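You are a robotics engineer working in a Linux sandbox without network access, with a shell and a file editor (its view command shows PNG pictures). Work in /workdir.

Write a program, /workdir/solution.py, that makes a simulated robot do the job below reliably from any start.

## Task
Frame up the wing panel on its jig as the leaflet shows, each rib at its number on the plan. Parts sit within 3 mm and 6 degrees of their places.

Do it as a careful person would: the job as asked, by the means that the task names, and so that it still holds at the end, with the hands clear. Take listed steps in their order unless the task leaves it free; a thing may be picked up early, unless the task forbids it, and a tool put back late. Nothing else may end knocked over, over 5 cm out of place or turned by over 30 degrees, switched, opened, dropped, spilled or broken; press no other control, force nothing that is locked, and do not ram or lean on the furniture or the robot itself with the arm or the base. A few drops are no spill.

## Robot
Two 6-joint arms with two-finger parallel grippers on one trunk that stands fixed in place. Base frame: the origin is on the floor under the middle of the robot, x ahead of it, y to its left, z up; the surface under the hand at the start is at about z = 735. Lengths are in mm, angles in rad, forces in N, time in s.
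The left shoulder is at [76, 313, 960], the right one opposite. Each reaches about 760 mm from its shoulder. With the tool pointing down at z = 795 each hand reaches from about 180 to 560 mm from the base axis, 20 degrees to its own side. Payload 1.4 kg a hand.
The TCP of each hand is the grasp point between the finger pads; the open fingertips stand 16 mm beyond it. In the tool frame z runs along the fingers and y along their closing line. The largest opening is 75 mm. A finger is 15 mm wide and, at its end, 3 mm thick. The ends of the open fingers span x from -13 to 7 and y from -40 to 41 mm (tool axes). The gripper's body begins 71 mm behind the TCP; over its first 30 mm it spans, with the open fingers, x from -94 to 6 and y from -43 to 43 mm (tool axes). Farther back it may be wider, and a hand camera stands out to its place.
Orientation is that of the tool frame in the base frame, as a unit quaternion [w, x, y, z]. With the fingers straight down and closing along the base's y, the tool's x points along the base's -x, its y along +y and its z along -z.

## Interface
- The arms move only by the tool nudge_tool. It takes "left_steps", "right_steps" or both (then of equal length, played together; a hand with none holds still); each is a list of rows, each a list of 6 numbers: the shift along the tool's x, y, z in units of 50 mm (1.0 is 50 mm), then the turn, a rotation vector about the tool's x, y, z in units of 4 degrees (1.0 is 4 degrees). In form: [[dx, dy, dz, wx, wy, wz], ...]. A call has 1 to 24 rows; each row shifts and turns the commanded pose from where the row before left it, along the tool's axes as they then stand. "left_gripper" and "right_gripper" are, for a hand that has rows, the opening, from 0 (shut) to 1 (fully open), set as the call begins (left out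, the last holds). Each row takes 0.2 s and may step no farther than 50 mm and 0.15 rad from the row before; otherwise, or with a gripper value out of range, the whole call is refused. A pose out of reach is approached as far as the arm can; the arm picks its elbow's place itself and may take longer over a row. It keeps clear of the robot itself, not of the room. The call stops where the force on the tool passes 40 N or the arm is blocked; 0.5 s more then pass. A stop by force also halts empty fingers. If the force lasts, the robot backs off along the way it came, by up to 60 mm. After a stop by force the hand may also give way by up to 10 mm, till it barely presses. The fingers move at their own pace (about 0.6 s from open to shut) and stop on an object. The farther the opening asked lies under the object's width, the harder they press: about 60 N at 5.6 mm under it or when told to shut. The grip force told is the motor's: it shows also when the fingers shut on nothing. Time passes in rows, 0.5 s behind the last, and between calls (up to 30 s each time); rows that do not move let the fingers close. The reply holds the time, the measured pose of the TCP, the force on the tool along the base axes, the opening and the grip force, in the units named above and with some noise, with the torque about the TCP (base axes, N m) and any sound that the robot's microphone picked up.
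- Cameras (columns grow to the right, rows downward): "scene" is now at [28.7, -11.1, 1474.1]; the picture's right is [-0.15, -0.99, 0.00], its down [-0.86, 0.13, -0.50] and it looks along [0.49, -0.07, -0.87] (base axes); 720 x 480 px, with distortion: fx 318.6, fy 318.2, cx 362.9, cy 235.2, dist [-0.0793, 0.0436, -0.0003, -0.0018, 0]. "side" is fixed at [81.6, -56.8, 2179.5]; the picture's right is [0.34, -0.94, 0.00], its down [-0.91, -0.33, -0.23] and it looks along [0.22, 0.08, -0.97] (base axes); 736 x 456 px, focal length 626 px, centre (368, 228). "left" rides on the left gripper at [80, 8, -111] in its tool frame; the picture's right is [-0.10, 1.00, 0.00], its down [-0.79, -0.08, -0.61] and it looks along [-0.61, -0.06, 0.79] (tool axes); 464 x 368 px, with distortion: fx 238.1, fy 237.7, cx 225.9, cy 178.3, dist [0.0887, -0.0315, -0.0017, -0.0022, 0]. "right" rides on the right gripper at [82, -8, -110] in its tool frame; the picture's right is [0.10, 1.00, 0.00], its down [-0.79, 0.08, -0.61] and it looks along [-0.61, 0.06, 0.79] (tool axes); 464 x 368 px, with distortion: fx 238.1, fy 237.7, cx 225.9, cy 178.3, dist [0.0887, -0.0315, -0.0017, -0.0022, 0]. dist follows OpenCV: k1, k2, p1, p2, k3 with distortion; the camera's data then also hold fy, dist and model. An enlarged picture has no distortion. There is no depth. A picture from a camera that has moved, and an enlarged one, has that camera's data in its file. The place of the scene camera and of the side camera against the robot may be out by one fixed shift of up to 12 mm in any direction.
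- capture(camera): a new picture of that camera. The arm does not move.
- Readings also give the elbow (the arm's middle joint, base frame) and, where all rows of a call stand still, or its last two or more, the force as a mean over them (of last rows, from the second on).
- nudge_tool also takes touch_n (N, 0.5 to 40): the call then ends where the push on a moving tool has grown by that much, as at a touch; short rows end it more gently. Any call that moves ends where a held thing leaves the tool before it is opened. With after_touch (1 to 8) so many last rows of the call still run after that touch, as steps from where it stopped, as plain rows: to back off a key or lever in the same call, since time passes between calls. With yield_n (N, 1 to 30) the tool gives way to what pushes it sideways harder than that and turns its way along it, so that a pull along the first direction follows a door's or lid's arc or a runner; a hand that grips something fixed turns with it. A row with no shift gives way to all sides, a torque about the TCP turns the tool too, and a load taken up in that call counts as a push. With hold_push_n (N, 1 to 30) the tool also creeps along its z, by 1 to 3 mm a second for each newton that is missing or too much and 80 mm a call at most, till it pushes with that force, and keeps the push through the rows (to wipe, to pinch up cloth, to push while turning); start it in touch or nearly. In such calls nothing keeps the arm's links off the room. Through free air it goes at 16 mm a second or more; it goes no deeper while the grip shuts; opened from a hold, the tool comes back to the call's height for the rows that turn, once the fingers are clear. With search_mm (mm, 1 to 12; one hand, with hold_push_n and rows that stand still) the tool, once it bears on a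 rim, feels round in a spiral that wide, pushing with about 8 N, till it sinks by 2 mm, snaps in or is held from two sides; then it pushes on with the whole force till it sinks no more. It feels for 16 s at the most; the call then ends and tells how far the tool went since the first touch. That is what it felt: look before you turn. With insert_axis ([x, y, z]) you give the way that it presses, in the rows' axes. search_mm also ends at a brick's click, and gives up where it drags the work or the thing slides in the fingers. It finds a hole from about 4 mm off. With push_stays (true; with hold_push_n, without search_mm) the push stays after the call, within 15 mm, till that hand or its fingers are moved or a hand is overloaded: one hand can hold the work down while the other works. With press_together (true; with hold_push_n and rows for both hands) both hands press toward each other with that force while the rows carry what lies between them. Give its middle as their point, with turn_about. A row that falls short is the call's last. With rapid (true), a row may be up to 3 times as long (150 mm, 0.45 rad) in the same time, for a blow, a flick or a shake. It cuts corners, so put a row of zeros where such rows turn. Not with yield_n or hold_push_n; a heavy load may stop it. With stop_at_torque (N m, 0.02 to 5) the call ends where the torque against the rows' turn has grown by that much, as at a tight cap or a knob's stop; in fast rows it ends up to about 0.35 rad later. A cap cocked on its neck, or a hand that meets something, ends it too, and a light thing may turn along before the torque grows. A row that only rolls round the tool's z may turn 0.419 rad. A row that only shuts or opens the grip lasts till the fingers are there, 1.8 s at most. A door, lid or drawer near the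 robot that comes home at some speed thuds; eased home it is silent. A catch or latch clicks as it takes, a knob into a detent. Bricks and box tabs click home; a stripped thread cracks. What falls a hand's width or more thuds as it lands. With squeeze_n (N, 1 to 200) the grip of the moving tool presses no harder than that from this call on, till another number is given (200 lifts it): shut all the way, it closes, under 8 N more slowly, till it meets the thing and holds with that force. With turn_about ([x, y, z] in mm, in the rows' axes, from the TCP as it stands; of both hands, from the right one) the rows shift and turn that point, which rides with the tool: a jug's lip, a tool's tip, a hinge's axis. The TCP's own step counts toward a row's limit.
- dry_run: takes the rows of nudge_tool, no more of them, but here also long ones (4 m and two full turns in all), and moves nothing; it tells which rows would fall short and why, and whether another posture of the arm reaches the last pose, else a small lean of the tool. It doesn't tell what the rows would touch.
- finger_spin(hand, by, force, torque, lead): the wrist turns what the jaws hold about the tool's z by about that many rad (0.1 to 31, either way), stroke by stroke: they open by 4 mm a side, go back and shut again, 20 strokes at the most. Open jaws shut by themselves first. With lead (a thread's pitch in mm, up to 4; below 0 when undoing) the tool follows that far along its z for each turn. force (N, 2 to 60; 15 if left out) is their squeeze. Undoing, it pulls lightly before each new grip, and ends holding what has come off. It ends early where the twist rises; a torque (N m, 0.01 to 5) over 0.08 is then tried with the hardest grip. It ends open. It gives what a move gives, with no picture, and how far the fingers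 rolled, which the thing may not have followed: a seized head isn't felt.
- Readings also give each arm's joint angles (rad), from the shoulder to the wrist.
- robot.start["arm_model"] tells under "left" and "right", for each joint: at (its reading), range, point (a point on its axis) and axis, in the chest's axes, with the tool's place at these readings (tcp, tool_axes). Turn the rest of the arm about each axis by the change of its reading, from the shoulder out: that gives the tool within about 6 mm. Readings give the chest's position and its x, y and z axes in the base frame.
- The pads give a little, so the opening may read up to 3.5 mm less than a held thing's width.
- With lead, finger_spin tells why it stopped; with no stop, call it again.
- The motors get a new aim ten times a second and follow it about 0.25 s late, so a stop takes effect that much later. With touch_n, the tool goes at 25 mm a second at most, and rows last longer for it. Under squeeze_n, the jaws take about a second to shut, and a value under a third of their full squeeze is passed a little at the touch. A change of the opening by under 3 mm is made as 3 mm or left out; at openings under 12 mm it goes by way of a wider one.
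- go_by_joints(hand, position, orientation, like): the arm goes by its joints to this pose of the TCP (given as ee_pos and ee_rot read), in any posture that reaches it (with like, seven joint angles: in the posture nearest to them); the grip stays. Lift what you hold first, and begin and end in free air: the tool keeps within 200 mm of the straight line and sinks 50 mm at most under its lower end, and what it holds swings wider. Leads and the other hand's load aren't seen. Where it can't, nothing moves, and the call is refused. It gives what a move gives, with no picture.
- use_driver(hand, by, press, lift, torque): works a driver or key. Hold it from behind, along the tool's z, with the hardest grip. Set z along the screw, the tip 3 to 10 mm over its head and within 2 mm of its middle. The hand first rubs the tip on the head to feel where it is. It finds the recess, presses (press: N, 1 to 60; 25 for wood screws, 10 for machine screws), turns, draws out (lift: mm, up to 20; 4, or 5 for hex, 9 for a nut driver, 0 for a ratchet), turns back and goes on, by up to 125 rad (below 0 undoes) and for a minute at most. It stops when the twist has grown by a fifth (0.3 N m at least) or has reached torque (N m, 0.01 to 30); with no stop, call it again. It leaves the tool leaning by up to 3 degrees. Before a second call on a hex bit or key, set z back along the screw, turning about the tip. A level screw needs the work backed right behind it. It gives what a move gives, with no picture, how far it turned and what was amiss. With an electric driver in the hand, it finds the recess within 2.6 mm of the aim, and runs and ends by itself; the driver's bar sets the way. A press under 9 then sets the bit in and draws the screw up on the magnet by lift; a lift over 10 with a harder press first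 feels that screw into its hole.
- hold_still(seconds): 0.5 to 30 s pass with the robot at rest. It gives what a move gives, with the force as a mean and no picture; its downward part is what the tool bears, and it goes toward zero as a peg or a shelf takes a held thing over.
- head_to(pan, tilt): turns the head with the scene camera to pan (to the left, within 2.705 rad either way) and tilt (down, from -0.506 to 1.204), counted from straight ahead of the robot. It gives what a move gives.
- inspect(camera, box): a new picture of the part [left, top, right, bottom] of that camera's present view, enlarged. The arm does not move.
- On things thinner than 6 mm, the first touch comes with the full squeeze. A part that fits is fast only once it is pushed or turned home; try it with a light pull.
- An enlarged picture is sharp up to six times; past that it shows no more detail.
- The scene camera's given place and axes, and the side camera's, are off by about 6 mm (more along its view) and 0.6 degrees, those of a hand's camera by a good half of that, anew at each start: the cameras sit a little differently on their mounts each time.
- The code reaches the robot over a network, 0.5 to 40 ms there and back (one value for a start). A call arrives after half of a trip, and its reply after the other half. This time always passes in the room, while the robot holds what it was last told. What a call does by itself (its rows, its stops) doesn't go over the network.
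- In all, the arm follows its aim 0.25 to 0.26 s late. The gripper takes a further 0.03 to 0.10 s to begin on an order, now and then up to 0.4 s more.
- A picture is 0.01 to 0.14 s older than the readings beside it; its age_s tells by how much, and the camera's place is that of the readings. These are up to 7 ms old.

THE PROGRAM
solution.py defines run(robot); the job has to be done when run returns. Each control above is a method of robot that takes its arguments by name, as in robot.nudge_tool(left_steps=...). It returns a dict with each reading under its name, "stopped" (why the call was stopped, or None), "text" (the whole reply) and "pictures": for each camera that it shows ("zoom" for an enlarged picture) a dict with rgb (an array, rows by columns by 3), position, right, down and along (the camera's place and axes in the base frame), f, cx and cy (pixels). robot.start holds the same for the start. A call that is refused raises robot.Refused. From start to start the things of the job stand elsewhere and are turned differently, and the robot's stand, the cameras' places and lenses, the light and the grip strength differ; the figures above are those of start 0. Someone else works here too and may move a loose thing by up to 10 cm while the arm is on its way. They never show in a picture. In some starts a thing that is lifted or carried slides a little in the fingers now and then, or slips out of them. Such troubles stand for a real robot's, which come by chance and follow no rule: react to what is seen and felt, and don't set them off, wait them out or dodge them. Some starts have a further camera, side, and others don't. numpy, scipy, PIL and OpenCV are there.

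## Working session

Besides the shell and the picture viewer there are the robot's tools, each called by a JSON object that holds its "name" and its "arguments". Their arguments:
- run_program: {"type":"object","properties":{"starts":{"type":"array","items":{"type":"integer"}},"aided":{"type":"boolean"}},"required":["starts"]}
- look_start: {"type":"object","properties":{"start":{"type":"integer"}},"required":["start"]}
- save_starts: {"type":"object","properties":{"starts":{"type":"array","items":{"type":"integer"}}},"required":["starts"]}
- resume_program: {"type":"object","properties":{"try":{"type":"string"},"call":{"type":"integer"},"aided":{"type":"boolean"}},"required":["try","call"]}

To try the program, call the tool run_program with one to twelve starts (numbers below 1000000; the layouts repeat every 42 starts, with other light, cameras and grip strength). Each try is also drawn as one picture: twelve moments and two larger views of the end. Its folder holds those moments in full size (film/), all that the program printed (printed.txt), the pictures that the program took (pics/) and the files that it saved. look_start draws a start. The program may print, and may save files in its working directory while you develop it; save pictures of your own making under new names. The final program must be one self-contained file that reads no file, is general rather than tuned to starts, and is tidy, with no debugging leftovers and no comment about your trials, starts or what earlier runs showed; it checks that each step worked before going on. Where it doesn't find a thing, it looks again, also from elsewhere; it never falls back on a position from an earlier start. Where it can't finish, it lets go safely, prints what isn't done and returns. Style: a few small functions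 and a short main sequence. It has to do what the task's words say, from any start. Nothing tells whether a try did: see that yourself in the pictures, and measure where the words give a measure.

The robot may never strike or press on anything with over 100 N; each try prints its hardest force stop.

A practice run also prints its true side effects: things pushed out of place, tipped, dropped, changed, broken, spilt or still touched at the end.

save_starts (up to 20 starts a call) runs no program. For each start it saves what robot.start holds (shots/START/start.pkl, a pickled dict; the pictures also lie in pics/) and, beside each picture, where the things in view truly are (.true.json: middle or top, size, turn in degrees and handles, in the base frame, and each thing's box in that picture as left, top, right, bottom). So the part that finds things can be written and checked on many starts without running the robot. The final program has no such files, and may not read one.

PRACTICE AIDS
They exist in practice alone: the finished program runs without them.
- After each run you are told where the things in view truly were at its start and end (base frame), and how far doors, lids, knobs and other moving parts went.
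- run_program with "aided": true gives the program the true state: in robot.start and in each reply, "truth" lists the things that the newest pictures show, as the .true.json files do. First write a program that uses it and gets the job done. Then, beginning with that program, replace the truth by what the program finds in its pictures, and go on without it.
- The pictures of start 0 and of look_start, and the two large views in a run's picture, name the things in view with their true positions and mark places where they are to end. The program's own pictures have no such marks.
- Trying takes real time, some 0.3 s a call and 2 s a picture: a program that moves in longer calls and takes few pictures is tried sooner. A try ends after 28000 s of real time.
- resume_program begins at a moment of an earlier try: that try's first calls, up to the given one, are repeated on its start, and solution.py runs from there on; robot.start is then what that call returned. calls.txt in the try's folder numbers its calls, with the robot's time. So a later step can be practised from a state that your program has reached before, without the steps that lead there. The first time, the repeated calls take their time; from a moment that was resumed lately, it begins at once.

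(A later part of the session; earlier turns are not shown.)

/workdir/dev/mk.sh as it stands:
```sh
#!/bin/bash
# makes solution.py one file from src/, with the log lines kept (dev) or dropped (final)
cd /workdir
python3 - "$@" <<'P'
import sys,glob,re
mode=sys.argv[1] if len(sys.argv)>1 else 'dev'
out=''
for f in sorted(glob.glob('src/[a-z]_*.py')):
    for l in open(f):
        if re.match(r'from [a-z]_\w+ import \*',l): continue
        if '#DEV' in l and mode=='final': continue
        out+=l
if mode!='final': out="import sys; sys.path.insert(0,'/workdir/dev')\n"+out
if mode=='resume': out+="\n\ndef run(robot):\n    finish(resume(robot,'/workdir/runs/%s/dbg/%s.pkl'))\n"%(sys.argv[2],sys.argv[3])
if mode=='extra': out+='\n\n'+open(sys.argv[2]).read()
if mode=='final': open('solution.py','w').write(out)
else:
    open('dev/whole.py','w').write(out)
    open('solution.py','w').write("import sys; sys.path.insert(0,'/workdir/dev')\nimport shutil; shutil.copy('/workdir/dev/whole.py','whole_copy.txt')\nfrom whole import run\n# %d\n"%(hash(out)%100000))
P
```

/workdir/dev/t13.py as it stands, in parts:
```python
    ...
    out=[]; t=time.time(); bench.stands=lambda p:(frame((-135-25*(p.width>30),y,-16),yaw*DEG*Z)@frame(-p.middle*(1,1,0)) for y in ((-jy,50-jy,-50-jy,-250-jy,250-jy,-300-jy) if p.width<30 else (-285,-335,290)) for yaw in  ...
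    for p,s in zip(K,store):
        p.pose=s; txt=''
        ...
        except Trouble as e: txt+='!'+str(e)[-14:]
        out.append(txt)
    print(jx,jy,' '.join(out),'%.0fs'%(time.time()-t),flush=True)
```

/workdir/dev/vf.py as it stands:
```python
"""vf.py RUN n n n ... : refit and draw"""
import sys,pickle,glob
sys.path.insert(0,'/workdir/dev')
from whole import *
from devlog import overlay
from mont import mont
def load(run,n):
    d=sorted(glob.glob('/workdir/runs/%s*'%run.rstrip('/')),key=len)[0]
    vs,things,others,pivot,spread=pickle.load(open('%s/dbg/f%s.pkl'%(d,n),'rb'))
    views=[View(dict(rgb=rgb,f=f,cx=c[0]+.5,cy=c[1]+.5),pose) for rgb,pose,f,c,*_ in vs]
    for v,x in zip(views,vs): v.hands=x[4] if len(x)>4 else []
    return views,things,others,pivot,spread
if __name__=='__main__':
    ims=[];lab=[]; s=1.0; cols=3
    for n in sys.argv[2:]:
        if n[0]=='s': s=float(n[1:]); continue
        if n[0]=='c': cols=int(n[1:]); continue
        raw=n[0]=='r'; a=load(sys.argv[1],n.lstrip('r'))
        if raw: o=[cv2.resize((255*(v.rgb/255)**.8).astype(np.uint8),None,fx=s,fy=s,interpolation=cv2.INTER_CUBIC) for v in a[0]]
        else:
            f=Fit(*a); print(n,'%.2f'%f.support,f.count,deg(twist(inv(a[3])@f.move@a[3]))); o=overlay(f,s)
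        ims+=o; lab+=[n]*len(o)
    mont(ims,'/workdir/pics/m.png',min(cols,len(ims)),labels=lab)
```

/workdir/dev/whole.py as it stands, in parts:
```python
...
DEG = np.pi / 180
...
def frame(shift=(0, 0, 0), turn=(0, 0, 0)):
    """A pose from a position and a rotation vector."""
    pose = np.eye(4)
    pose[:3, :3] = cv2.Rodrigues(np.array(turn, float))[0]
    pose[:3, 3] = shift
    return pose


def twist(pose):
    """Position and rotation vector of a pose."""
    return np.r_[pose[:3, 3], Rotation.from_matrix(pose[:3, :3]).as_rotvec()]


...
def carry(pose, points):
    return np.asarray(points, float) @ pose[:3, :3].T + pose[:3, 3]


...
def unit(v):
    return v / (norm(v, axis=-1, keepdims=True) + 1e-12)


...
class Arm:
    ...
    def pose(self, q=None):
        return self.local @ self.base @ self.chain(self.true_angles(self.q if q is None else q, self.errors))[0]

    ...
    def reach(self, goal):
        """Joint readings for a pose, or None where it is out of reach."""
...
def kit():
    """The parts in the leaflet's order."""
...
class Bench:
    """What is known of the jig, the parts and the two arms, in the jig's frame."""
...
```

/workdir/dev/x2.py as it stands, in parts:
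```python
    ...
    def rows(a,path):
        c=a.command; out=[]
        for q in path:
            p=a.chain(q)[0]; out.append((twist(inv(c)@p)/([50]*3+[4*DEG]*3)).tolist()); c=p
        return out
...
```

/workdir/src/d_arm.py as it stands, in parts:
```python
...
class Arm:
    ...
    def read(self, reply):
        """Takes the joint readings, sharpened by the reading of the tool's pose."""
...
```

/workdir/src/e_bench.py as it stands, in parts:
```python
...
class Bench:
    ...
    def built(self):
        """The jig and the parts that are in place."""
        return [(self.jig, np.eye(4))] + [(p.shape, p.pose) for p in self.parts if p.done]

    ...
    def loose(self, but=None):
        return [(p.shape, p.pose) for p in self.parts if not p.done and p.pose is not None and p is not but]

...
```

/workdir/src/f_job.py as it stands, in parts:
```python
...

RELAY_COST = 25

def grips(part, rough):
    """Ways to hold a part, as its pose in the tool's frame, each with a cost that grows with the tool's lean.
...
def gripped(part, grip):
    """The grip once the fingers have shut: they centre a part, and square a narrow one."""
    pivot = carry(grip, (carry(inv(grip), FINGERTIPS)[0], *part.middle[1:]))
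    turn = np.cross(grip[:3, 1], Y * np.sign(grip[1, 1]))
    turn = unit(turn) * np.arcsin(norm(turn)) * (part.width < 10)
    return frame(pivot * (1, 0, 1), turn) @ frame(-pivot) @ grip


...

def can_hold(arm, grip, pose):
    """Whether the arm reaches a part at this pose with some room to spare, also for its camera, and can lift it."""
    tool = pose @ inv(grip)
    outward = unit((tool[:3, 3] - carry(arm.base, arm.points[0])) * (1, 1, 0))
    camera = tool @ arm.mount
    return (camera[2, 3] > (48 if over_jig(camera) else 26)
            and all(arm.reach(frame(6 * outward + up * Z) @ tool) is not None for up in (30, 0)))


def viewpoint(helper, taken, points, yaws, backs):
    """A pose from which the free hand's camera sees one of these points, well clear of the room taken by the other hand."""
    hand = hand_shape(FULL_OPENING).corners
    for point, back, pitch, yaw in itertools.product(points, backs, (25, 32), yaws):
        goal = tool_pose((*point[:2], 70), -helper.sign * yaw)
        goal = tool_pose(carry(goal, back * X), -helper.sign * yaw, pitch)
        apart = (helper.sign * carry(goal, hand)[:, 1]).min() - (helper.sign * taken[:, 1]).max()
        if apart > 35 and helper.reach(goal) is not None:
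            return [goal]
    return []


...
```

```bash
cd /workdir/dev; cat > t18.py <<'P'
import re,numpy as np
J={1:(443,30),2:(443,-120),5:(393,80),8:(493,-70),11:(493,30),14:(393,-70)}
for s,(jx,jy) in J.items():
    cur=None; rows=[]
    for l in open('../runs/028_start%d/printed.txt'%s):
        m=re.match(r'plan (rib W\d|tip block) ([\d.]+) (\w+) \[(.*?)\] \[(.*?)\]',l)
        if l.startswith('plan'): cur=None
        if m:
            g=np.array(m[5].split(),float); t=np.array(m[4].split(),float); sg=1 if m[3]=='left' else -1
            cur=dict(n=m[1][-2:],arm=m[3][0],R=np.hypot(jx+g[0]+14-76,jy+g[1]-sg*313),lean=t[3:],relay=g[2]<-5,off=[],st=[]); rows.append(cur)
        if cur and 'down off' in l: cur['off'].append(float(l.split()[2]))
        if cur and ' settle ' in l: cur['st'].append(int(l.split()[1]))
    for r in rows: print(s,r['n'],r['arm'],'R%.0f'%r['R'],'relay' if r['relay'] else '     ',np.round(r['lean']),r['off'],r['st'])
P
python3 t18.py | sort -k4
```

```text
1 ck r R229 relay [ 1. -5. 20.] [] [1, 4, 2]
5 W1 l R300       [ 0. -5.  0.] [3.22, 0.53] [1, 1, 1, 5, 1, 2]
14 W9 r R305       [ 0. -5.  0.] [0.77] [1, 1, 1, 4]
5 W2 l R309       [ 0. -5.  0.] [0.58] [1, 1, 2, 4]
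14 W8 r R319       [ 0. -5.  0.] [0.3] [1, 1, 1, 1]
14 ck r R321       [ 0. -5.  0.] [1.2] [1, 2, 1, 3]
14 W7 r R338       [ 0. -5.  0.] [0.2] [1, 1, 1, 2]
5 W4 l R346       [ 0. -5.  0.] [0.46] [1, 4, 2, 5]
2 W9 r R347       [ 0. -5.  0.] [0.58] [1, 1, 1, 3]
2 W8 r R353       [ 0. -5.  0.] [0.39] [1, 3, 1, 3]
1 W1 l R359       [ 0. -5.  0.] [0.85] [1, 2, 2, 1]
2 ck r R364       [  0. -15.   0.] [] [1, 16]
2 W7 r R364       [ 0. -5.  0.] [0.76] [1, 2, 1, 2]
2 ck r R364       [ 0. -5.  0.] [] [1]
1 W2 l R373       [ 0. -5.  0.] [1.32, 1.21] [1, 1, 2, 2, 1, 1]
14 W2 l R380       [ 0. -5.  0.] [0.68] [1, 2, 1, 4]
2 W6 r R381       [ 0. -5.  0.] [0.23] [1, 1, 1, 3]
5 ck r R383       [ 0. -5.  0.] [] [1, 16]
5 ck r R383       [ 0. -5.  0.] [] [1, 16]
5 ck r R383       [ 0. -5.  0.] [] [1, 16]
5 ck r R383       [ 0. -5.  0.] [] [1, 16]
1 W9 r R387       [ 0. -5.  0.] [0.89] [1, 1, 1, 3]
14 W5 r R390       [ 0. -5.  0.] [0.08] [1, 1, 2, 5]
5 W6 l R400       [ 0. -5.  0.] [0.48] [1, 2, 3, 16]
1 ck r R401       [ 0. -5.  0.] [0.89] [1, 1, 2, 1]
1 ck r R401       [ 0. -5.  0.] [] [1]
2 W5 r R402       [ 0. -5.  0.] [0.95] [1, 1, 1, 5]
8 W9 r R403       [ 0. -5.  0.] [0.78] [1, 1, 1, 1]
11 W1 l R407       [ 0. -5.  0.] [0.72] [1, 3, 2, 1]
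11 ck r R410 relay [-11. -41. -29.] [] [1, 3]
8 W8 r R414       [ 0. -5.  0.] [0.63] [1, 1, 1, 3]
1 W4 l R415       [ 0. -5.  0.] [0.8] [1, 1, 2, 1]
1 W9 l R415 relay [ 24.  -0. 178.] [] [1, 1, 3]
11 W2 l R420       [ 0. -5.  0.] [0.78] [1, 1, 2, 4]
1 W1 r R421 relay [  8.  -0. 180.] [] [1, 1, 1]
5 W1 r R423 relay [  8.  -0. 180.] [] [1, 1, 2]
8 W7 r R429       [ 0. -5.  0.] [0.5] [1, 1, 1, 5]
5 W7 r R431       [ 0. -5.  0.] [] [1, 16]
5 W7 r R431       [ 0. -5.  0.] [] [1, 16]
5 W7 r R431       [ 0. -5.  0.] [] [1, 16]
5 W7 r R431       [ 0. -5.  0.] [] [1, 16]
11 W9 r R433       [ 0. -5.  0.] [0.67] [1, 2, 1, 2]
1 W7 r R435       [ 0. -5.  0.] [0.63] [1, 1, 1, 2]
2 W9 l R435 relay [  8.  -0. 180.] [] [1, 3, 3]
14 W9 l R436 relay [  8.  -0. 180.] [] [1, 1, 1]
11 W3 l R437       [ 0. -5.  0.] [0.43] [1, 1, 3, 1]
14 W8 l R440 relay [  8.  -0. 180.] [] [1, 1, 1]
2 W8 l R440 relay [  8.  -0. 180.] [] [1, 2, 2]
14 W4 l R442       [ 0. -5.  0.] [0.4] [1, 1, 1, 4]
11 W9 l R446 relay [ -23.   15. -177.] [] [1, 4, 3]
2 W2 l R451       [ 0. -5.  0.] [0.38] [1, 1, 1, 6]
14 W3 r R453       [ 0. -5.  0.] [0.35] [1, 1, 1, 6]
11 W3 r R453 relay [  -8.    8. -179.] [] [1, 3, 2]
2 W3 r R454       [ 0. -5.  0.] [0.76] [1, 2, 2, 10]
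11 W4 l R457       [ 0. -5.  0.] [0.48] [1, 2, 2, 8]
8 W2 l R462       [ 0. -5.  0.] [0.44] [1, 1, 1, 6]
5 W8 l R465       [ 0. -5.  0.] [0.42] [1, 3, 16, 16]
11 W1 r R467 relay [  8.  -0. 180.] [] [1, 1, 2]
8 W5 r R470       [ 0. -5.  0.] [1.41] [1, 2, 1, 2]
1 W6 l R470       [ 0. -5.  0.] [1.66, 1.83, 0.81] [1, 2, 1, 2, 1, 5, 1, 3]
11 W7 r R476       [  0. -15.   0.] [] [1, 1]
8 W9 l R476 relay [  -8.   23. -178.] [] [1, 5, 1]
2 ck r R478 relay [ -9. -32. -29.] [] [1, 3, 2]
2 ck r R478 relay [ -9. -32. -29.] [] [1]
8 W8 l R480 relay [  8.  -0. 180.] [] [1, 2, 1]
1 W5 r R495       [  0. -15.   0.] [0.69] [1, 1, 1, 5]
2 W6 l R495 relay [  8.  -0. 180.] [] [1, 2, 1]
5 W9 l R500       [ 0. -5.  0.] [0.71] [1, 16, 16, 16]
5 W5 r R500       [ 0. -5.  0.] [] [1, 16]
5 W5 r R500       [ 0. -5.  0.] [] [1, 16]
5 W5 r R500       [ 0. -5.  0.] [] [1, 16]
11 W6 l R508       [  0. -15.   0.] [0.57] [1, 1, 2, 3]
14 W6 l R512       [  0. -15.   0.] [0.68] [1, 2, 1, 2]
2 W4 l R513       [  0. -15.   0.] [0.36] [1, 1, 1, 10]
8 W4 l R515       [  0. -15.   0.] [0.77] [1, 2, 1, 6]
2 W1 r R516       [  0. -15.   0.] [1.48] [1, 1, 1, 7]
8 W3 r R524       [  0. -15.   0.] [1.4, 0.63] [1, 1, 2, 7, 1, 9]
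14 W1 r R525       [  0. -15.   0.] [2.29, 0.87] [1, 1, 1, 12, 1, 8]
11 W5 r R531       [  0. -25.   0.] [0.69] [1, 1, 2, 5]
1 W8 l R535       [  0. -25.   0.] [0.34] [1, 1, 3, 6]
8 ck r R545 relay [-11. -41. -29.] [] [1, 1, 2, 2]
1 W3 r R562       [  0. -33.   0.] [0.32] [1, 1, 2, 4]
11 W8 l R569       [  0. -25.   0.] [1.15, 0.95] [1, 3, 2, 6, 1, 8]
5 W3 r R575       [  0. -33.   0.] [0.32, 4.6, 4.64, 0.57] [1, 15, 8, 12, 1, 7, 1, 13, 1, 2]
5 W3 r R575       [  0. -33.   0.] [] [1, 1, 3, 13]
8 W6 l R576       [  0. -33.   0.] [0.48] [1, 1, 1, 4]
8 W1 r R587       [  0. -33.   0.] [2.69, 2.5, 0.66] [1, 1, 5, 16, 1, 16, 4, 8]
```

```bash
cd /workdir; sed -i 's/^RELAY_COST = 25/RELAY_COST = 55/' src/f_job.py; dev/mk.sh; cd dev; cat > t19.py <<'P'
from vf import *
import whole
old,start=pickle.load(open('../runs/024_start0/dbg/leading_edge.pkl','rb'))
class R: pass
r=R(); r.start=start
bench=Bench(r)
for a,b in zip(bench.arms,old.arms): a.mount=b.mount
p=kit()[-1]; p.pose=old.parts[-1].pose; a=bench.arms[1]; print(twist(a.mount))
for jx,jy in [(493,-70),(493,-120),(493,30)]:
    a.base=frame((-jx,-jy,-763))
    for c,g in grips(p,True):
        tool=p.pose@inv(g); out=unit((tool[:3, 3] - carry(a.base, a.points[0])) * (1, 1, 0))
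        ok=[a.reach(frame(6*out+up*Z)@tool) for up in (0,30)]
        if ok[0] is not None:
            print(jx,jy,c,ok,(tool@a.mount)[:3,3],[can_hold(a,gripped(p,g),frame((-160,y,-16),yaw*DEG*Z)@frame(-p.middle*(1,1,0))) for y in (-285,) for yaw in (90,-90)])
P
python3 t19.py; grep -n "plan tip" ../runs/028_start8/printed.txt; cat t16.py
```

```text
[  79.71   -5.72 -115.26   -0.53   -0.48    1.41]
493 -70 48.5 [array([-0.01,  1.24,  0.81,  0.71,  2.21,  0.98]), array([-0.01,  1.19,  0.77,  0.79,  2.21,  0.98])] [  73.53 -185.3    36.52] [True, False]
493 -120 48.5 [array([-0.1 ,  1.23,  0.83,  0.64,  2.17,  0.87]), array([-0.1 ,  1.19,  0.79,  0.72,  2.17,  0.87])] [  73.53 -185.3    36.52] [True, False]
493 30 38.5 [array([-0.12,  1.37,  0.52,  0.99,  0.88, -1.18]), None] [  88.83 -449.61   36.45] [True, False]
493 30 44.0 [array([-0.06,  1.3 ,  0.62,  0.9 ,  1.08, -0.96]), array([-0.06,  1.28,  0.55,  1.  ,  1.08, -0.96])] [  70.96 -430.82   58.68] [True, False]
493 30 48.5 [array([-0.11,  1.18,  0.91,  0.64,  0.94, -0.95]), array([-0.11,  1.14,  0.88,  0.72,  0.94, -0.95])] [  66.08 -438.17   36.39] [True, np.False_]
598:plan tip block 88.50 right [ -8.31 -18.7   20.39 -10.99 -41.02 -28.63] [-166.81  233.4   -16.      0.      0.     90.01] 
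from vf import *
import devlog, whole, time
bench,start=pickle.load(open('../runs/024_start0/dbg/leading_edge.pkl','rb'))
store=[p.pose for p in bench.parts]; K=kit()
a=bench.arms[1]; a.base=frame((0,0,-763)); a.errors*=0; a.local=np.eye(4)
print(deg(twist(store[-1])))
for y in (-334,-384,-434):
  for yaw in (86,66,56,46,-94,-74,-64,-54):
    row=[]
    for pitch in (5,15,25,33,42,50):
        x=500
        while x<800 and a.reach(tool_pose((x,y,-8.5),yaw,pitch)@frame(-FINGERTIPS)) is not None: x+=4
        row.append(x-4)
    print(y,yaw,row)
```

```bash
cd /workdir; python3 - <<'P'
def sub(f,a,b,n=1):
    s=open(f).read(); assert s.count(a)>=1,(f,a); assert n!=1 or s.count(a)==1,(f,a,s.count(a)); open(f,'w').write(s.replace(a,b))
F='src/f_job.py'
s=open(F).read()
i=s.index('def can_hold('); j=s.index('def viewpoint(')
s=s[:i]+'''def can_hold(bench, arm, grip, pose):
    """Whether the arm reaches a part at this pose with some room to spare, also for its camera, and can lift it."""
    tool = pose @ inv(grip)
    outward = unit((tool[:3, 3] - carry(arm.base, arm.points[0])) * (1, 1, 0))
    if any(arm.reach(frame(6 * outward + up * Z) @ tool) is None for up in (30, 0)):
        return False
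    edges = np.concatenate([carry(at, shape.edges[:, :3]) for shape, at in bench.built() + bench.loose()])
    return norm(edges - (tool @ arm.mount)[:3, 3], axis=1).min() > 29


'''+s[j:]
s=s.replace('can_hold(arm,','can_hold(bench, arm,')
open(F,'w').write(s)
P
dev/mk.sh; cd dev; sed -i 's/^    for p,s in zip(K,store):/    bench.parts=K=kit()\n    for p,s in zip(K,store): p.pose=s\n&/; s/^        out.append(txt)/        out.append(txt); p.pose=p.place; p.done=True/' t13.py; python3 t13.py
```

```text
393 -120 r33/0@52 r5/0@0 r5/0@-14 r5/0 l5/0 r5/0 l5/0 r5/0 l5/0>r5/0 r5/0 l5/0>r5/0 l5/0>r5/0 r5/0@-21 r5/0 5s
393 -70 r33/0@97 r15/0@2 r5/0@-14 r15/0 l5/0 r5/0 l5/0 r5/0 l15/0 r5/0 l5/0>r5/0 l5/0>r5/0 r5/0@-21 r5/0 5s
393 -20 r33/6@52 r25/0@5 l5/0@-13 r5/0>l5/0 l5/0 r5/0 l5/0 r5/0 l5/0 r5/0 l5/0>r5/0 l5/0>r5/0 l5/0@-20 r5/0 5s
393 80 l25/6@-5 l15/0@-2 l5/0@-13 r5/0>l5/0 l5/0 r5/0>l5/0 l5/0 r5/0 l5/10 r5/0 l5/0 l5/0 l5/0@-20 r5/0 5s
443 -120 r33/12@52 r25/6@5 r5/0@-14 r15/0 l5/0 r5/0 l15/0 r5/0 l5/0>r5/0 r5/0 l5/0>r5/0 l5/5>r5/0 r5/0@-21 r23/9>r5/0 9s
443 -70 r25/18@5 r25/6@50 r5/0@-14 r5/0>l5/0 l5/0 r5/0 l5/0 r5/0 l25/0 r5/0 l5/0>r5/0 l5/5>r5/0 r5/0@-21 r23/9>r5/0 7s
443 -20 r25/18@50 r25/6@95 l5/0@-13 r5/0>l5/0 l5/0 r15/0 l5/0 r5/0 l15/0 r5/0 l5/0>r5/0 l25/0>r5/0 l5/0@-20 r5/2>r5/0 8s
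443 30 l33/12@-97 l15/6@-92 l5/0@-13 r5/0>l5/0 l5/0 r5/0>l5/0 l5/0 r5/0 l5/0 r5/0 l25/0 l25/0>r5/0 l5/0@-20 r14/5>r5/0 7s
443 80 l33/12@-52 l15/6@-47 l5/0@-13 r5/0>l5/0 l5/0 r5/0>l5/0 l5/0 r25/0 l5/0 r5/0 l15/0 l33/0>r5/0 l5/0@-20 r33/0 8s
493 -70 r25/24@95 r33/12@97 r5/0@-14 r5/0>l5/0 l5/0 r25/0 l15/0 r5/0 l5/0>r5/0 r5/0 l5/0>r5/0 l5/15>r5/0 r5/0@-21 r35/24>r5/0 10s
493 -20 r25/30@50 r25/18@95 r5/0@30 r5/0>l5/0 l5/0 r5/0>l5/0 l5/0 r15/0 l25/0 r5/0 l5/0>r5/0 l5/15>r5/0 l5/0@-20 r35/24>r5/0 11s
493 30 l33/24@-97 l15/18@-92 l5/0@-13 r5/0>l5/0 l5/0 r5/0>l5/0 l5/5 r25/0 l15/0 r5/0 l5/0>r5/0 l5/15>r5/0 l5/0@-20 r28/18>r5/0 12s
493 80 l33/24@-52 l33/12@-97 l5/0@-13 r5/0>l5/0 l5/0 r5/0>l5/0 l5/5 r5/0>l5/0 l5/0 r15/0 l5/0>r5/0 l15/15>r5/0 l5/0@-20 r39/17>r5/0 13s
493 -120 r25/24@50 r25/12@95 r5/0@-14 r5/0>l5/0 l15/0 r25/0 l5/0>r5/0 r5/0 l5/0>r5/0 r5/0 l5/0>r5/0 l5/15>r5/0 r5/0@-21 r35/24>r5/0 10s
```

```bash
cd /workdir; python3 -m pyflakes dev/whole.py 2>&1 | head; cat > dev/mem.sh <<'P'
#!/bin/bash
while true; do echo "$(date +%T) $(free -m | awk 'NR==2{print $3,$7}') $(ps -eo rss,comm | awk '/python/{n++; s+=$1} END{print n, s/1024}')"; sleep 30; done > /workdir/dev/mem.log
P
chmod +x dev/mem.sh; (setsid dev/mem.sh >/dev/null 2>&1 &); free -m
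```

```text
python3.13: No module named pyflakes
               total        used        free      shared  buff/cache   available
Mem:            3984         345        3592          13         272        3639
Swap:              0           0           0
```

{"name": "run_program", "arguments": {"starts": [3,4,6,7,9,10,13,15,16,17,18,19], "aided": true}}

```text
start 3: the program crashed; ended at 139 s after 64 calls; force stops 0; side effects: none; picture: runs/029_start3/film.png
truly, at the start (base frame, mm): wing jig middle [443.0, -20.0, 761.0], turned -90.0 degrees; leading edge strip middle [630.0, -14.0, 767.0], turned -93.0 degrees; trailing edge strip middle [584.0, -14.0, 762.0], turned -84.0 degrees; slotted spar web middle [309.0, -10.0, 756.0], turned -90.0 degrees; numbered rib middle [411.0, -365.0, 759.0], turned -180.0 degrees; numbered rib middle [411.0, 332.0, 759.0], turned 180.0 degrees; numbered rib middle [523.0, -362.0, 758.0], turned 180.0 degrees; numbered rib middle [523.0, 334.0, 758.0], turned 180.0 degrees; numbered rib middle [355.0, -360.0, 758.0], turned -180.0 degrees; numbered rib middle [355.0, 337.0, 757.0], turned -180.0 degrees; numbered rib middle [467.0, -357.0, 757.0], turned 180.0 degrees; numbered rib middle [467.0, 339.0, 756.0], turned 180.0 degrees; numbered rib middle [579.0, 340.0, 756.0], turned 180.0 degrees; top spar middle [277.0, -20.0, 762.0], turned -90.0 degrees; wing tip block middle [586.0, -334.0, 753.0], turned -4.0 degrees; green project board middle [455.0, -20.0, 747.0], turned -90.0 degrees
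truly, at the end (base frame, mm): wing jig middle [443.0, -20.0, 761.0], turned -90.0 degrees; leading edge strip middle [630.0, -14.0, 767.0], turned -93.0 degrees; trailing edge strip middle [584.0, -14.0, 762.0], turned -84.0 degrees; slotted spar web middle [309.0, -10.0, 756.0], turned -90.0 degrees; numbered rib middle [411.0, -365.0, 759.0], turned -180.0 degrees; numbered rib middle [411.0, 332.0, 759.0], turned 180.0 degrees; numbered rib middle [523.0, -362.0, 758.0], turned 180.0 degrees; numbered rib middle [523.0, 334.0, 758.0], turned 180.0 degrees; numbered rib middle [355.0, -360.0, 758.0], turned -180.0 degrees; numbered rib middle [355.0, 337.0, 757.0], turned -180.0 degrees; numbered rib middle [467.0, -357.0, 757.0], turned 180.0 degrees; numbered rib middle [467.0, 339.0, 756.0], turned 180.0 degrees; numbered rib middle [579.0, 340.0, 756.0], turned 180.0 degrees; top spar middle [277.0, -20.0, 762.0], turned -90.0 degrees; wing tip block middle [586.0, -334.0, 753.0], turned -4.0 degrees; racing drone middle [408.0, 781.0, 963.0], turned -2.0 degrees
.15  0.5  -0.63  0.95  0.39 -0.76]
 [ 0.66 -0.02  0.41 -0.36 -0.7   0.61]
 [-0.17 -0.02 -0.2   0.37 -0.19  0.12]] 
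      settle 1 2.04 [-0.19 -0.07  2.05  0.03 -0.43  0.12] 
fingertips 0.88 [-3.74  1.89  3.31  0.    0.   -0.  ] [f10]
   register 0.88 1847 [-6.36 -6.12  1.37  0.52 -0.11 -0.43] [f11]
      settle 1 1.19 [-0.29 -0.39  1.14  0.07  0.13  0.04] 
   register 0.85 1395 [-1.23  1.75  0.85  0.54  0.44  0.31] [f12]
      settle 1 1.97 [-2.11  0.26 -1.25  0.06  0.11  0.12] 
   register 0.84 909 [-0.57  0.02  0.44  0.    0.19  0.16] [f13]
      settle 1 0.52 [-0.32 -0.46  0.32  0.04  0.11 -0.04] 
   register 0.83 1390 [-0.36  0.03  0.34 -0.05 -0.28 -0.18] [f14]
      settle 1 0.90 [-1.1  -0.45  0.11 -0.15  0.38  0.29] 
   register 0.84 977 [-0.08 -0.6   0.39  0.19  0.2  -0.17] [f15]
      settle 1 0.85 [-0.79 -0.89 -0.   -0.14  0.03 -0.11] 
   register 0.89 1104 [-0.14  0.45  0.4  -0.3   0.19  0.27] [f16]
calibrated [ 0.2   9.48  7.79 -0.78 11.6  -3.04 -0.   -0.22 -2.41 -0.   -0.    0.  ] [-0.4  -0.53 -0.27 -0.29 -0.3   0.16 -1.17  0.16 -0.06] 
 [[-0.28 -0.06  0.18  0.08 -0.09 -0.29]
 [-0.18  0.58  0.14  0.11  0.27  0.02]
 [-0.09 -0.16  0.06  0.45  0.18  0.18]
 [ 0.11 -0.06  0.07 -0.87 -0.45 -0.13]
 [ 0.02 -0.16 -0.52 -0.68  0.31  0.61]
 [ 0.37 -0.19 -0.02  0.11 -1.03 -0.37]] 
      settle 1 1.14 [-1.29 -0.7  -0.37 -0.1   0.23  0.31] 
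   register 0.87 814 [ 0.18  0.47  0.3   0.09 -0.01  0.03] [f17]
calibrated [ 0.45 10.71  7.06 -0.66 12.01 -2.95 -0.   -0.81 -3.   -0.   -0.   -0.  ] [-0.43 -0.54 -0.26 -0.3  -0.31  0.15 -1.21  0.22 -0.05] 
 [[-0.24 -0.08  0.19  0.07 -0.08 -0.27]
 [-0.17  0.48  0.07  0.24  0.24  0.03]
 [-0.08 -0.18  0.04  0.42  0.15  0.19]
 [ 0.16 -0.12  0.09 -0.86 -0.47 -0.14]
 [ 0.11 -0.31 -0.57 -0.64  0.28  0.65]
 [ 0.42 -0.14  0.03  0.08 -0.99 -0.36]
 [-0.25  0.29  0.07 -0.15  0.02 -0.09]] 
Traceback (most recent call last):
  File "/workdir/dev/whole.py", line 1294, in run
    finish(bench)
    ~~~~~~^^^^^^^
  File "/workdir/dev/whole.py", line 1300, in finish
    checkpoint(bench, part.name)  #DEV
    ~~~~~~~~~~^^^^^^^^^^^^^^^^^^
  File "/workdir/dev/devlog.py", line 28, in checkpoint
    for o in [bench]+bench.arms: o.robot=None
             ~~~~~~~^~~~~~~~~~~
TypeError: can only concatenate list (not "tuple") to list

start 4: the program crashed; ended at 141 s after 64 calls; force stops 0; side effects: none; picture: runs/029_start4/film.png
truly, at the start (base frame, mm): wing jig middle [443.0, 30.0, 761.0], turned -90.0 degrees; leading edge strip middle [630.0, 36.0, 767.0], turned -93.0 degrees; trailing edge strip middle [584.0, 36.0, 762.0], turned -84.0 degrees; slotted spar web middle [309.0, 40.0, 756.0], turned -90.0 degrees; numbered rib middle [411.0, -315.0, 759.0], turned -180.0 degrees; numbered rib middle [411.0, 382.0, 759.0], turned 180.0 degrees; numbered rib middle [523.0, -312.0, 758.0], turned 180.0 degrees; numbered rib middle [523.0, 384.0, 758.0], turned 180.0 degrees; numbered rib middle [355.0, -310.0, 758.0], turned -180.0 degrees; numbered rib middle [355.0, 387.0, 757.0], turned -180.0 degrees; numbered rib middle [467.0, -307.0, 757.0], turned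 180.0 degrees; numbered rib middle [467.0, 389.0, 756.0], turned 180.0 degrees; numbered rib middle [579.0, 390.0, 756.0], turned 180.0 degrees; top spar middle [277.0, 30.0, 762.0], turned -90.0 degrees; wing tip block middle [586.0, -284.0, 753.0], turned -4.0 degrees; green project board middle [455.0, 30.0, 747.0], turned -90.0 degrees
truly, at the end (base frame, mm): wing jig middle [443.0, 30.0, 761.0], turned -90.0 degrees; leading edge strip middle [630.0, 36.0, 767.0], turned -93.0 degrees; trailing edge strip middle [584.0, 36.0, 762.0], turned -84.0 degrees; slotted spar web middle [309.0, 40.0, 756.0], turned -90.0 degrees; numbered rib middle [411.0, -315.0, 759.0], turned -180.0 degrees; numbered rib middle [411.0, 382.0, 759.0], turned 180.0 degrees; numbered rib middle [523.0, -312.0, 758.0], turned 180.0 degrees; numbered rib middle [523.0, 384.0, 758.0], turned 180.0 degrees; numbered rib middle [355.0, -310.0, 758.0], turned -180.0 degrees; numbered rib middle [355.0, 387.0, 757.0], turned -180.0 degrees; numbered rib middle [467.0, -307.0, 757.0], turned 180.0 degrees; numbered rib middle [467.0, 389.0, 756.0], turned 180.0 degrees; numbered rib middle [579.0, 390.0, 756.0], turned 180.0 degrees; top spar middle [277.0, 30.0, 762.0], turned -90.0 degrees; wing tip block middle [586.0, -284.0, 753.0], turned -4.0 degrees; racing drone middle [408.0, 831.0, 963.0], turned -2.0 degrees
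.32 -0.91]
 [ 0.94 -0.03  0.52 -0.19 -0.68  0.65]
 [-0.45 -0.15 -0.11  0.43 -0.15  0.1 ]] 
      settle 1 0.87 [-0.73 -0.8   0.35 -0.03  0.24 -0.07] 
fingertips 0.87 [-1.69  1.45 -1.86  0.    0.   -0.  ] [f10]
   register 0.89 1780 [10.37  0.28  1.32 -1.58 -3.38  0.93] [f11]
      settle 1 0.87 [-0.4  -0.81  0.58 -0.04  0.11 -0.02] 
   register 0.84 1489 [ 1.77  0.36 -1.5   0.02  0.08  0.1 ] [f12]
      settle 1 1.05 [-0.46  1.47 -0.2  -0.22  0.02 -0.06] 
   register 0.85 895 [-0.78 -0.27 -1.25  0.09 -0.01 -0.27] [f13]
      settle 1 2.25 [-0.27 -0.22  2.25 -0.02 -0.22  0.03] 
   register 0.81 1353 [-0.08 -0.27  0.53 -0.15 -0.35 -0.17] [f14]
      settle 1 2.05 [-0.48 -0.56  2.   -0.02  0.13  0.09] 
   register 0.82 914 [ 0.07 -0.98  0.02  0.11  0.3  -0.13] [f15]
      settle 1 1.88 [-1.45  0.09  1.64 -0.17 -0.24 -0.14] 
   register 0.89 1128 [-0.11  1.32 -0.04 -0.1   0.1   0.18] [f16]
calibrated [  5.51 -10.54  14.47 -12.79  43.4   50.14   0.     9.43  -4.82  -0.     0.     0.  ] [ 0.05  0.48  0.86 -0.52 -0.15 -0.29 -0.03 -0.11 -0.09] 
 [[ 0.29  0.19 -0.1   0.1  -0.26 -0.12]
 [-0.28  0.48  0.38  0.23  0.3  -0.1 ]
 [-0.53 -0.16  0.17  0.14  0.21  0.25]
 [ 0.1   0.26 -0.22 -0.84 -0.87 -0.38]
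 [-0.09 -0.3  -0.53 -0.54  0.38  0.76]
 [ 0.5  -0.41  0.5   0.11 -0.58 -0.28]] 
      settle 1 1.30 [ 0.04 -0.39  1.28 -0.   -0.11  0.23] 
   register 0.85 903 [ 0.3   0.38  0.65 -0.07 -0.    0.09] [f17]
calibrated [  5.29  -7.46  12.36 -12.35  42.98  49.45   0.     8.64  -5.77   0.     0.    -0.  ] [-0.02  0.46  0.93 -0.56 -0.12 -0.32 -0.03 -0.11 -0.07] 
 [[ 0.41  0.16 -0.08  0.04 -0.29 -0.09]
 [-0.25  0.38  0.41  0.19  0.26 -0.08]
 [-0.5  -0.25  0.13  0.15  0.13  0.26]
 [ 0.2   0.19 -0.16 -0.92 -0.88 -0.35]
 [-0.   -0.46 -0.48 -0.53  0.33  0.76]
 [ 0.54 -0.39  0.48  0.04 -0.61 -0.24]
 [-0.41  0.42 -0.09  0.13  0.22 -0.18]] 
Traceback (most recent call last):
  File "/workdir/dev/whole.py", line 1294, in run
    finish(bench)
    ~~~~~~^^^^^^^
  File "/workdir/dev/whole.py", line 1300, in finish
    checkpoint(bench, part.name)  #DEV
    ~~~~~~~~~~^^^^^^^^^^^^^^^^^^
  File "/workdir/dev/devlog.py", line 28, in checkpoint
    for o in [bench]+bench.arms: o.robot=None
             ~~~~~~~^~~~~~~~~~~
TypeError: can only concatenate list (not "tuple") to list

start 6: the program crashed; ended at 139 s after 64 calls; force stops 0; side effects: none; picture: runs/029_start6/film.png
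truly, at the start (base frame, mm): wing jig middle [393.0, -120.0, 761.0], turned -90.0 degrees; leading edge strip middle [580.0, -114.0, 767.0], turned -93.0 degrees; trailing edge strip middle [534.0, -114.0, 762.0], turned -84.0 degrees; slotted spar web middle [259.0, -110.0, 756.0], turned -90.0 degrees; numbered rib middle [361.0, -465.0, 759.0], turned -180.0 degrees; numbered rib middle [361.0, 232.0, 759.0], turned 180.0 degrees; numbered rib middle [473.0, -462.0, 758.0], turned 180.0 degrees; numbered rib middle [473.0, 234.0, 758.0], turned 180.0 degrees; numbered rib middle [305.0, -460.0, 758.0], turned -180.0 degrees; numbered rib middle [305.0, 237.0, 757.0], turned -180.0 degrees; numbered rib middle [417.0, -457.0, 757.0], turned 180.0 degrees; numbered rib middle [417.0, 239.0, 756.0], turned 180.0 degrees; numbered rib middle [529.0, 240.0, 756.0], turned 180.0 degrees; top spar middle [227.0, -120.0, 762.0], turned -90.0 degrees; wing tip block middle [536.0, -434.0, 753.0], turned -4.0 degrees; green project board middle [405.0, -120.0, 747.0], turned -90.0 degrees
truly, at the end (base frame, mm): wing jig middle [393.0, -120.0, 761.0], turned -90.0 degrees; leading edge strip middle [580.0, -114.0, 767.0], turned -93.0 degrees; trailing edge strip middle [534.0, -114.0, 762.0], turned -84.0 degrees; slotted spar web middle [259.0, -110.0, 756.0], turned -90.0 degrees; numbered rib middle [361.0, -465.0, 759.0], turned -180.0 degrees; numbered rib middle [361.0, 232.0, 759.0], turned 180.0 degrees; numbered rib middle [473.0, -462.0, 758.0], turned 180.0 degrees; numbered rib middle [473.0, 234.0, 758.0], turned 180.0 degrees; numbered rib middle [305.0, -460.0, 758.0], turned -180.0 degrees; numbered rib middle [305.0, 237.0, 757.0], turned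 -180.0 degrees; numbered rib middle [417.0, -457.0, 757.0], turned 180.0 degrees; numbered rib middle [417.0, 239.0, 756.0], turned 180.0 degrees; numbered rib middle [529.0, 240.0, 756.0], turned 180.0 degrees; top spar middle [227.0, -120.0, 762.0], turned -90.0 degrees; wing tip block middle [536.0, -434.0, 753.0], turned -4.0 degrees; carbon arm middle [149.0, 584.0, 952.0], turned 3.0 degrees
.29 -1.2 ]
 [ 0.93 -0.17  0.6   0.03 -0.92  0.79]
 [-0.72  0.07 -0.38  0.32 -0.23  0.06]] 
      settle 1 0.31 [-0.09  0.1   0.31 -0.08 -0.14  0.03] 
fingertips 0.83 [-1.3   0.68 -1.46 -0.    0.    0.  ] [f10]
   register 0.87 1875 [-2.75 -3.23  4.3  -1.85  0.94  0.37] [f11]
      settle 1 1.17 [-1.42 -0.34 -0.55 -0.01  0.04 -0.14] 
   register 0.85 1458 [ 1.02  1.12  0.12  0.13 -0.14 -0.21] [f12]
      settle 1 1.98 [-0.84 -0.68 -1.81  0.08  0.17  0.11] 
   register 0.83 877 [-0.64  0.13 -0.33 -0.01  0.09 -0.01] [f13]
      settle 1 1.04 [-0.87 -1.27  0.03  0.11 -0.17 -0.12] 
   register 0.83 1352 [-0.15 -0.27  0.61 -0.12 -0.26 -0.22] [f14]
      settle 1 0.78 [-0.44 -0.68 -0.54  0.07  0.04  0.08] 
   register 0.82 933 [ 0.77 -0.2  -0.29  0.14  0.19  0.07] [f15]
      settle 1 0.79 [-0.08 -0.38 -0.74 -0.04 -0.13 -0.16] 
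   register 0.89 1087 [-0.19  0.88  1.04 -0.33  0.12  0.09] [f16]
calibrated [ -6.11   3.86  12.18 -46.81 -10.54 -12.27  -0.    -3.64  -6.8   -0.    -0.    -0.  ] [-0.66 -0.18  0.22 -0.2  -0.06 -0.13 -0.18  0.41 -0.15] 
 [[-0.03 -0.06  0.17  0.11  0.42 -0.14]
 [-0.27  0.6   0.11  0.44 -0.01 -0.06]
 [-0.44  0.09  0.34  0.04  0.02  0.18]
 [ 0.26 -0.04 -0.23 -0.62 -0.64 -0.15]
 [-0.21 -0.16 -0.01 -0.34  0.66  0.28]
 [ 0.65 -0.43 -0.33 -0.15 -0.86 -0.04]] 
      settle 1 0.77 [ 0.91  0.52 -0.11  0.23 -0.03 -0.16] 
   register 0.86 891 [ 0.16  0.55  0.43 -0.03 -0.02 -0.01] [f17]
calibrated [ -6.14   5.18  11.09 -46.78 -10.75 -12.89   0.    -3.84  -7.34   0.    -0.    -0.  ] [-0.71 -0.18  0.23 -0.2  -0.04 -0.14 -0.18  0.44 -0.11] 
 [[ 0.   -0.11  0.15  0.07  0.42 -0.15]
 [-0.25  0.5   0.09  0.45  0.03 -0.07]
 [-0.41  0.07  0.27  0.03 -0.01  0.17]
 [ 0.3  -0.14 -0.2  -0.65 -0.63 -0.17]
 [-0.15 -0.37 -0.04 -0.32  0.66  0.29]
 [ 0.72 -0.37 -0.32 -0.22 -0.84 -0.04]
 [-0.27  0.42  0.1   0.1   0.02 -0.03]] 
Traceback (most recent call last):
  File "/workdir/dev/whole.py", line 1294, in run
    finish(bench)
    ~~~~~~^^^^^^^
  File "/workdir/dev/whole.py", line 1300, in finish
    checkpoint(bench, part.name)  #DEV
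    ~~~~~~~~~~^^^^^^^^^^^^^^^^^^
  File "/workdir/dev/devlog.py", line 28, in checkpoint
    for o in [bench]+bench.arms: o.robot=None
             ~~~~~~~^~~~~~~~~~~
TypeError: can only concatenate list (not "tuple") to list

start 7: the program crashed; ended at 133 s after 61 calls; force stops 0; side effects: none; picture: runs/029_start7/film.png
truly, at the start (base frame, mm): wing jig middle [443.0, -120.0, 761.0], turned -90.0 degrees; leading edge strip middle [630.0, -114.0, 767.0], turned -93.0 degrees; trailing edge strip middle [584.0, -114.0, 762.0], turned -84.0 degrees; slotted spar web middle [309.0, -110.0, 756.0], turned -90.0 degrees; numbered rib middle [411.0, -465.0, 759.0], turned -180.0 degrees; numbered rib middle [411.0, 232.0, 759.0], turned 180.0 degrees; numbered rib middle [523.0, -462.0, 758.0], turned 180.0 degrees; numbered rib middle [523.0, 234.0, 758.0], turned 180.0 degrees; numbered rib middle [355.0, -460.0, 758.0], turned -180.0 degrees; numbered rib middle [355.0, 237.0, 757.0], turned -180.0 degrees; numbered rib middle [467.0, -457.0, 757.0], turned 180.0 degrees; numbered rib middle [467.0, 239.0, 756.0], turned 180.0 degrees; numbered rib middle [579.0, 240.0, 756.0], turned 180.0 degrees; top spar middle [277.0, -120.0, 762.0], turned -90.0 degrees; wing tip block middle [586.0, -434.0, 753.0], turned -4.0 degrees; carbon arm middle [199.0, 584.0, 952.0], turned 3.0 degrees
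truly, at the end (base frame, mm): wing jig middle [443.0, -120.0, 761.0], turned -90.0 degrees; leading edge strip middle [630.0, -114.0, 767.0], turned -93.0 degrees; trailing edge strip middle [584.0, -114.0, 762.0], turned -84.0 degrees; slotted spar web middle [309.0, -110.0, 756.0], turned -90.0 degrees; numbered rib middle [411.0, -465.0, 759.0], turned -180.0 degrees; numbered rib middle [411.0, 232.0, 759.0], turned 180.0 degrees; numbered rib middle [523.0, -462.0, 758.0], turned 180.0 degrees; numbered rib middle [523.0, 234.0, 758.0], turned 180.0 degrees; numbered rib middle [355.0, -460.0, 758.0], turned -180.0 degrees; numbered rib middle [355.0, 237.0, 757.0], turned -180.0 degrees; numbered rib middle [467.0, -457.0, 757.0], turned 180.0 degrees; numbered rib middle [467.0, 239.0, 756.0], turned 180.0 degrees; numbered rib middle [579.0, 240.0, 756.0], turned 180.0 degrees; top spar middle [277.0, -120.0, 762.0], turned -90.0 degrees; wing tip block middle [586.0, -434.0, 753.0], turned -4.0 degrees; carbon arm middle [199.0, 584.0, 952.0], turned 3.0 degrees
0.66]
 [ 0.28 -0.17  0.19 -0.18 -0.71  0.74]
 [-0.69  0.25  0.06  0.29 -0.36  0.11]] 
      settle 1 1.85 [ 1.38  1.15  1.33 -0.08 -0.36  0.1 ] 
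fingertips 0.89 [ 0.22 -3.07 -1.98 -0.    0.    0.  ] [f9]
   register 0.89 1764 [  9.42 -10.06  23.43   0.67  -0.24   2.85] [f10]
      settle 1 1.86 [-1.03 -1.46 -1.37  0.11  0.16  0.04] 
   register 0.83 1375 [-0.37 -0.63  2.99  0.18 -0.37 -0.47] [f11]
      settle 1 2.74 [-0.01 -0.58 -2.69  0.19  0.29 -0.1 ] 
   register 0.82 859 [ 0.13 -1.66  2.76 -0.14  0.46  0.36] [f12]
      settle 1 2.52 [ 0.04  2.61  1.71  0.17 -0.21  0.25] 
   register 0.81 1330 [-0.85  0.99  0.11 -0.   -0.18 -0.19] [f13]
      settle 1 1.19 [-0.53  1.13 -0.77  0.1   0.05  0.11] 
   register 0.78 852 [-0.74 -1.28  0.71  0.2   0.26 -0.13] [f14]
      settle 1 1.38 [ 1.17  1.55  0.17 -0.01 -0.17  0.18] 
   register 0.89 1142 [ 0.14  1.09  0.39 -0.2   0.19  0.19] [f15]
calibrated [ -1.2   42.17   8.42 -39.59 -30.07  36.78  -0.   -17.26   0.07   0.    -0.     0.  ] [ 0.39  0.36 -2.9  -0.28 -0.48 -0.13  0.28  0.64 -0.06] 
 [[-0.99 -0.17  0.61 -0.06  0.48 -0.47]
 [-0.47  0.81  0.17 -0.25 -0.48 -0.37]
 [ 0.1   0.05 -0.67  0.48 -0.24  0.42]
 [ 0.27 -0.03  0.1  -0.78 -0.28  0.03]
 [ 0.41 -0.3  -0.77 -0.6   0.48  0.62]
 [ 0.66 -0.25  0.09  0.19 -0.78 -0.16]] 
      settle 1 0.78 [ 0.77  0.63 -0.35 -0.02 -0.03  0.07] 
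   register 0.85 836 [ 0.24 -0.34  0.7   0.03 -0.17 -0.06] [f16]
calibrated [ -1.52  41.14   8.59 -38.91 -30.98  36.08  -0.   -18.32  -0.06  -0.     0.     0.  ] [ 0.38  0.36 -3.07 -0.35 -0.47 -0.13  0.38  0.73  0.  ] 
 [[-0.95 -0.18  0.63 -0.1   0.46 -0.45]
 [-0.35  0.73  0.33 -0.23 -0.27 -0.32]
 [ 0.09  0.02 -0.53  0.45 -0.3   0.44]
 [ 0.27 -0.08  0.16 -0.78 -0.24  0.02]
 [ 0.45 -0.38 -0.62 -0.58  0.55  0.67]
 [ 0.62 -0.21  0.1   0.05 -0.8  -0.13]
 [-0.14  0.17 -0.52 -0.01 -0.3  -0.24]] 
Traceback (most recent call last):
  File "/workdir/dev/whole.py", line 1294, in run
    finish(bench)
    ~~~~~~^^^^^^^
  File "/workdir/dev/whole.py", line 1300, in finish
    checkpoint(bench, part.name)  #DEV
    ~~~~~~~~~~^^^^^^^^^^^^^^^^^^
  File "/workdir/dev/devlog.py", line 28, in checkpoint
    for o in [bench]+bench.arms: o.robot=None
             ~~~~~~~^~~~~~~~~~~
TypeError: can only concatenate list (not "tuple") to list

start 9: the program crashed; ended at 136 s after 63 calls; force stops 0; side effects: none; picture: runs/029_start9/film.png
truly, at the start (base frame, mm): wing jig middle [443.0, -70.0, 761.0], turned -90.0 degrees; leading edge strip middle [630.0, -64.0, 767.0], turned -93.0 degrees; trailing edge strip middle [584.0, -64.0, 762.0], turned -84.0 degrees; slotted spar web middle [309.0, -60.0, 756.0], turned -90.0 degrees; numbered rib middle [411.0, -415.0, 759.0], turned -180.0 degrees; numbered rib middle [411.0, 282.0, 759.0], turned 180.0 degrees; numbered rib middle [523.0, -412.0, 758.0], turned 180.0 degrees; numbered rib middle [523.0, 284.0, 758.0], turned 180.0 degrees; numbered rib middle [355.0, -410.0, 758.0], turned -180.0 degrees; numbered rib middle [355.0, 287.0, 757.0], turned -180.0 degrees; numbered rib middle [467.0, -407.0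, 757.0], turned 180.0 degrees; numbered rib middle [467.0, 289.0, 756.0], turned 180.0 degrees; numbered rib middle [579.0, 290.0, 756.0], turned 180.0 degrees; top spar middle [277.0, -70.0, 762.0], turned -90.0 degrees; wing tip block middle [586.0, -384.0, 753.0], turned -4.0 degrees; racing drone middle [408.0, 731.0, 963.0], turned -2.0 degrees
truly, at the end (base frame, mm): wing jig middle [443.0, -70.0, 761.0], turned -90.0 degrees; leading edge strip middle [630.0, -64.0, 767.0], turned -93.0 degrees; trailing edge strip middle [584.0, -64.0, 762.0], turned -84.0 degrees; slotted spar web middle [309.0, -60.0, 756.0], turned -90.0 degrees; numbered rib middle [411.0, -415.0, 759.0], turned -180.0 degrees; numbered rib middle [411.0, 282.0, 759.0], turned 180.0 degrees; numbered rib middle [523.0, -412.0, 758.0], turned 180.0 degrees; numbered rib middle [523.0, 284.0, 758.0], turned 180.0 degrees; numbered rib middle [355.0, -410.0, 758.0], turned -180.0 degrees; numbered rib middle [355.0, 287.0, 757.0], turned -180.0 degrees; numbered rib middle [467.0, -407.0, 757.0], turned 180.0 degrees; numbered rib middle [467.0, 289.0, 756.0], turned 180.0 degrees; numbered rib middle [579.0, 290.0, 756.0], turned 180.0 degrees; top spar middle [277.0, -70.0, 762.0], turned -90.0 degrees; wing tip block middle [586.0, -384.0, 753.0], turned -4.0 degrees; racing drone middle [408.0, 731.0, 963.0], turned -2.0 degrees
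.51 -0.67]
 [ 0.72 -0.16  0.18  0.41 -0.53  0.31]
 [-0.57 -0.07  0.06 -0.06 -0.04  0.07]] 
      settle 1 0.86 [-0.31 -0.38 -0.8   0.09  0.08 -0.1 ] 
fingertips 0.86 [-3.75 -0.76  1.39  0.   -0.   -0.  ] [f10]
   register 0.89 1874 [ 8.15  5.08  7.12  0.09 -1.03 -0.82] [f11]
      settle 1 0.61 [-0.62 -0.63 -0.11 -0.08 -0.18 -0.11] 
   register 0.85 1414 [ 2.55  1.08 -0.42  0.44 -0.15 -0.16] [f12]
      settle 1 1.31 [-0.69  0.59 -1.07  0.04  0.41  0.24] 
   register 0.85 955 [-0.6  -0.22 -0.64 -0.06  0.17  0.11] [f13]
      settle 1 0.93 [-1.14 -0.05  0.45  0.25  0.03  0.01] 
   register 0.83 1404 [-0.53  0.6   0.54 -0.1  -0.23 -0.3 ] [f14]
      settle 1 1.39 [-0.73 -1.14  1.   -0.17  0.05  0.04] 
   register 0.84 963 [-0.75 -0.65 -0.03  0.17  0.23 -0.22] [f15]
      settle 1 0.57 [-0.3  -0.01  0.55  0.01 -0.21  0.2 ] 
   register 0.89 1168 [ 0.28  1.25  0.41 -0.2   0.23  0.26] [f16]
calibrated [ 10.82   3.    14.   -12.39  25.05  10.45   0.    -0.28  -5.33   0.    -0.    -0.  ] [ 0.96  0.7   0.31 -0.46 -0.18 -0.06 -0.21  0.96 -0.19] 
 [[-0.11  0.12 -0.11 -0.06  0.16 -0.12]
 [-0.46  0.56  0.13  0.08  0.29 -0.23]
 [-0.46 -0.06  0.33  0.53 -0.06  0.05]
 [ 0.26  0.13 -0.2  -0.94 -0.63  0.11]
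 [ 0.1  -0.47 -0.23 -0.8   0.29  0.72]
 [ 0.81 -0.18  0.16  0.3  -0.93 -0.3 ]] 
      settle 1 0.77 [-0.89  0.35 -0.35  0.21  0.04  0.05] 
   register 0.87 867 [-0.21  0.55  0.18  0.06  0.06  0.11] [f17]
calibrated [ 10.9    4.61  12.59 -11.65  25.75  10.18   0.    -0.49  -5.91   0.    -0.    -0.  ] [ 0.92  0.71  0.34 -0.45 -0.18 -0.07 -0.31  0.96 -0.17] 
 [[-0.06  0.1  -0.13 -0.08  0.16 -0.11]
 [-0.55  0.47  0.03  0.17  0.13 -0.24]
 [-0.46 -0.08  0.29  0.53 -0.07  0.05]
 [ 0.26  0.06 -0.18 -0.95 -0.67  0.12]
 [ 0.08 -0.62 -0.31 -0.75  0.2   0.74]
 [ 0.91 -0.17  0.2   0.32 -0.87 -0.27]
 [-0.03  0.32  0.19 -0.14  0.21 -0.09]] 
Traceback (most recent call last):
  File "/workdir/dev/whole.py", line 1294, in run
    finish(bench)
    ~~~~~~^^^^^^^
  File "/workdir/dev/whole.py", line 1300, in finish
    checkpoint(bench, part.name)  #DEV
    ~~~~~~~~~~^^^^^^^^^^^^^^^^^^
  File "/workdir/dev/devlog.py", line 28, in checkpoint
    for o in [bench]+bench.arms: o.robot=None
             ~~~~~~~^~~~~~~~~~~
TypeError: can only concatenate list (not "tuple") to list

start 10: the program crashed; ended at 138 s after 64 calls; force stops 0; side effects: none; picture: runs/029_start10/film.png
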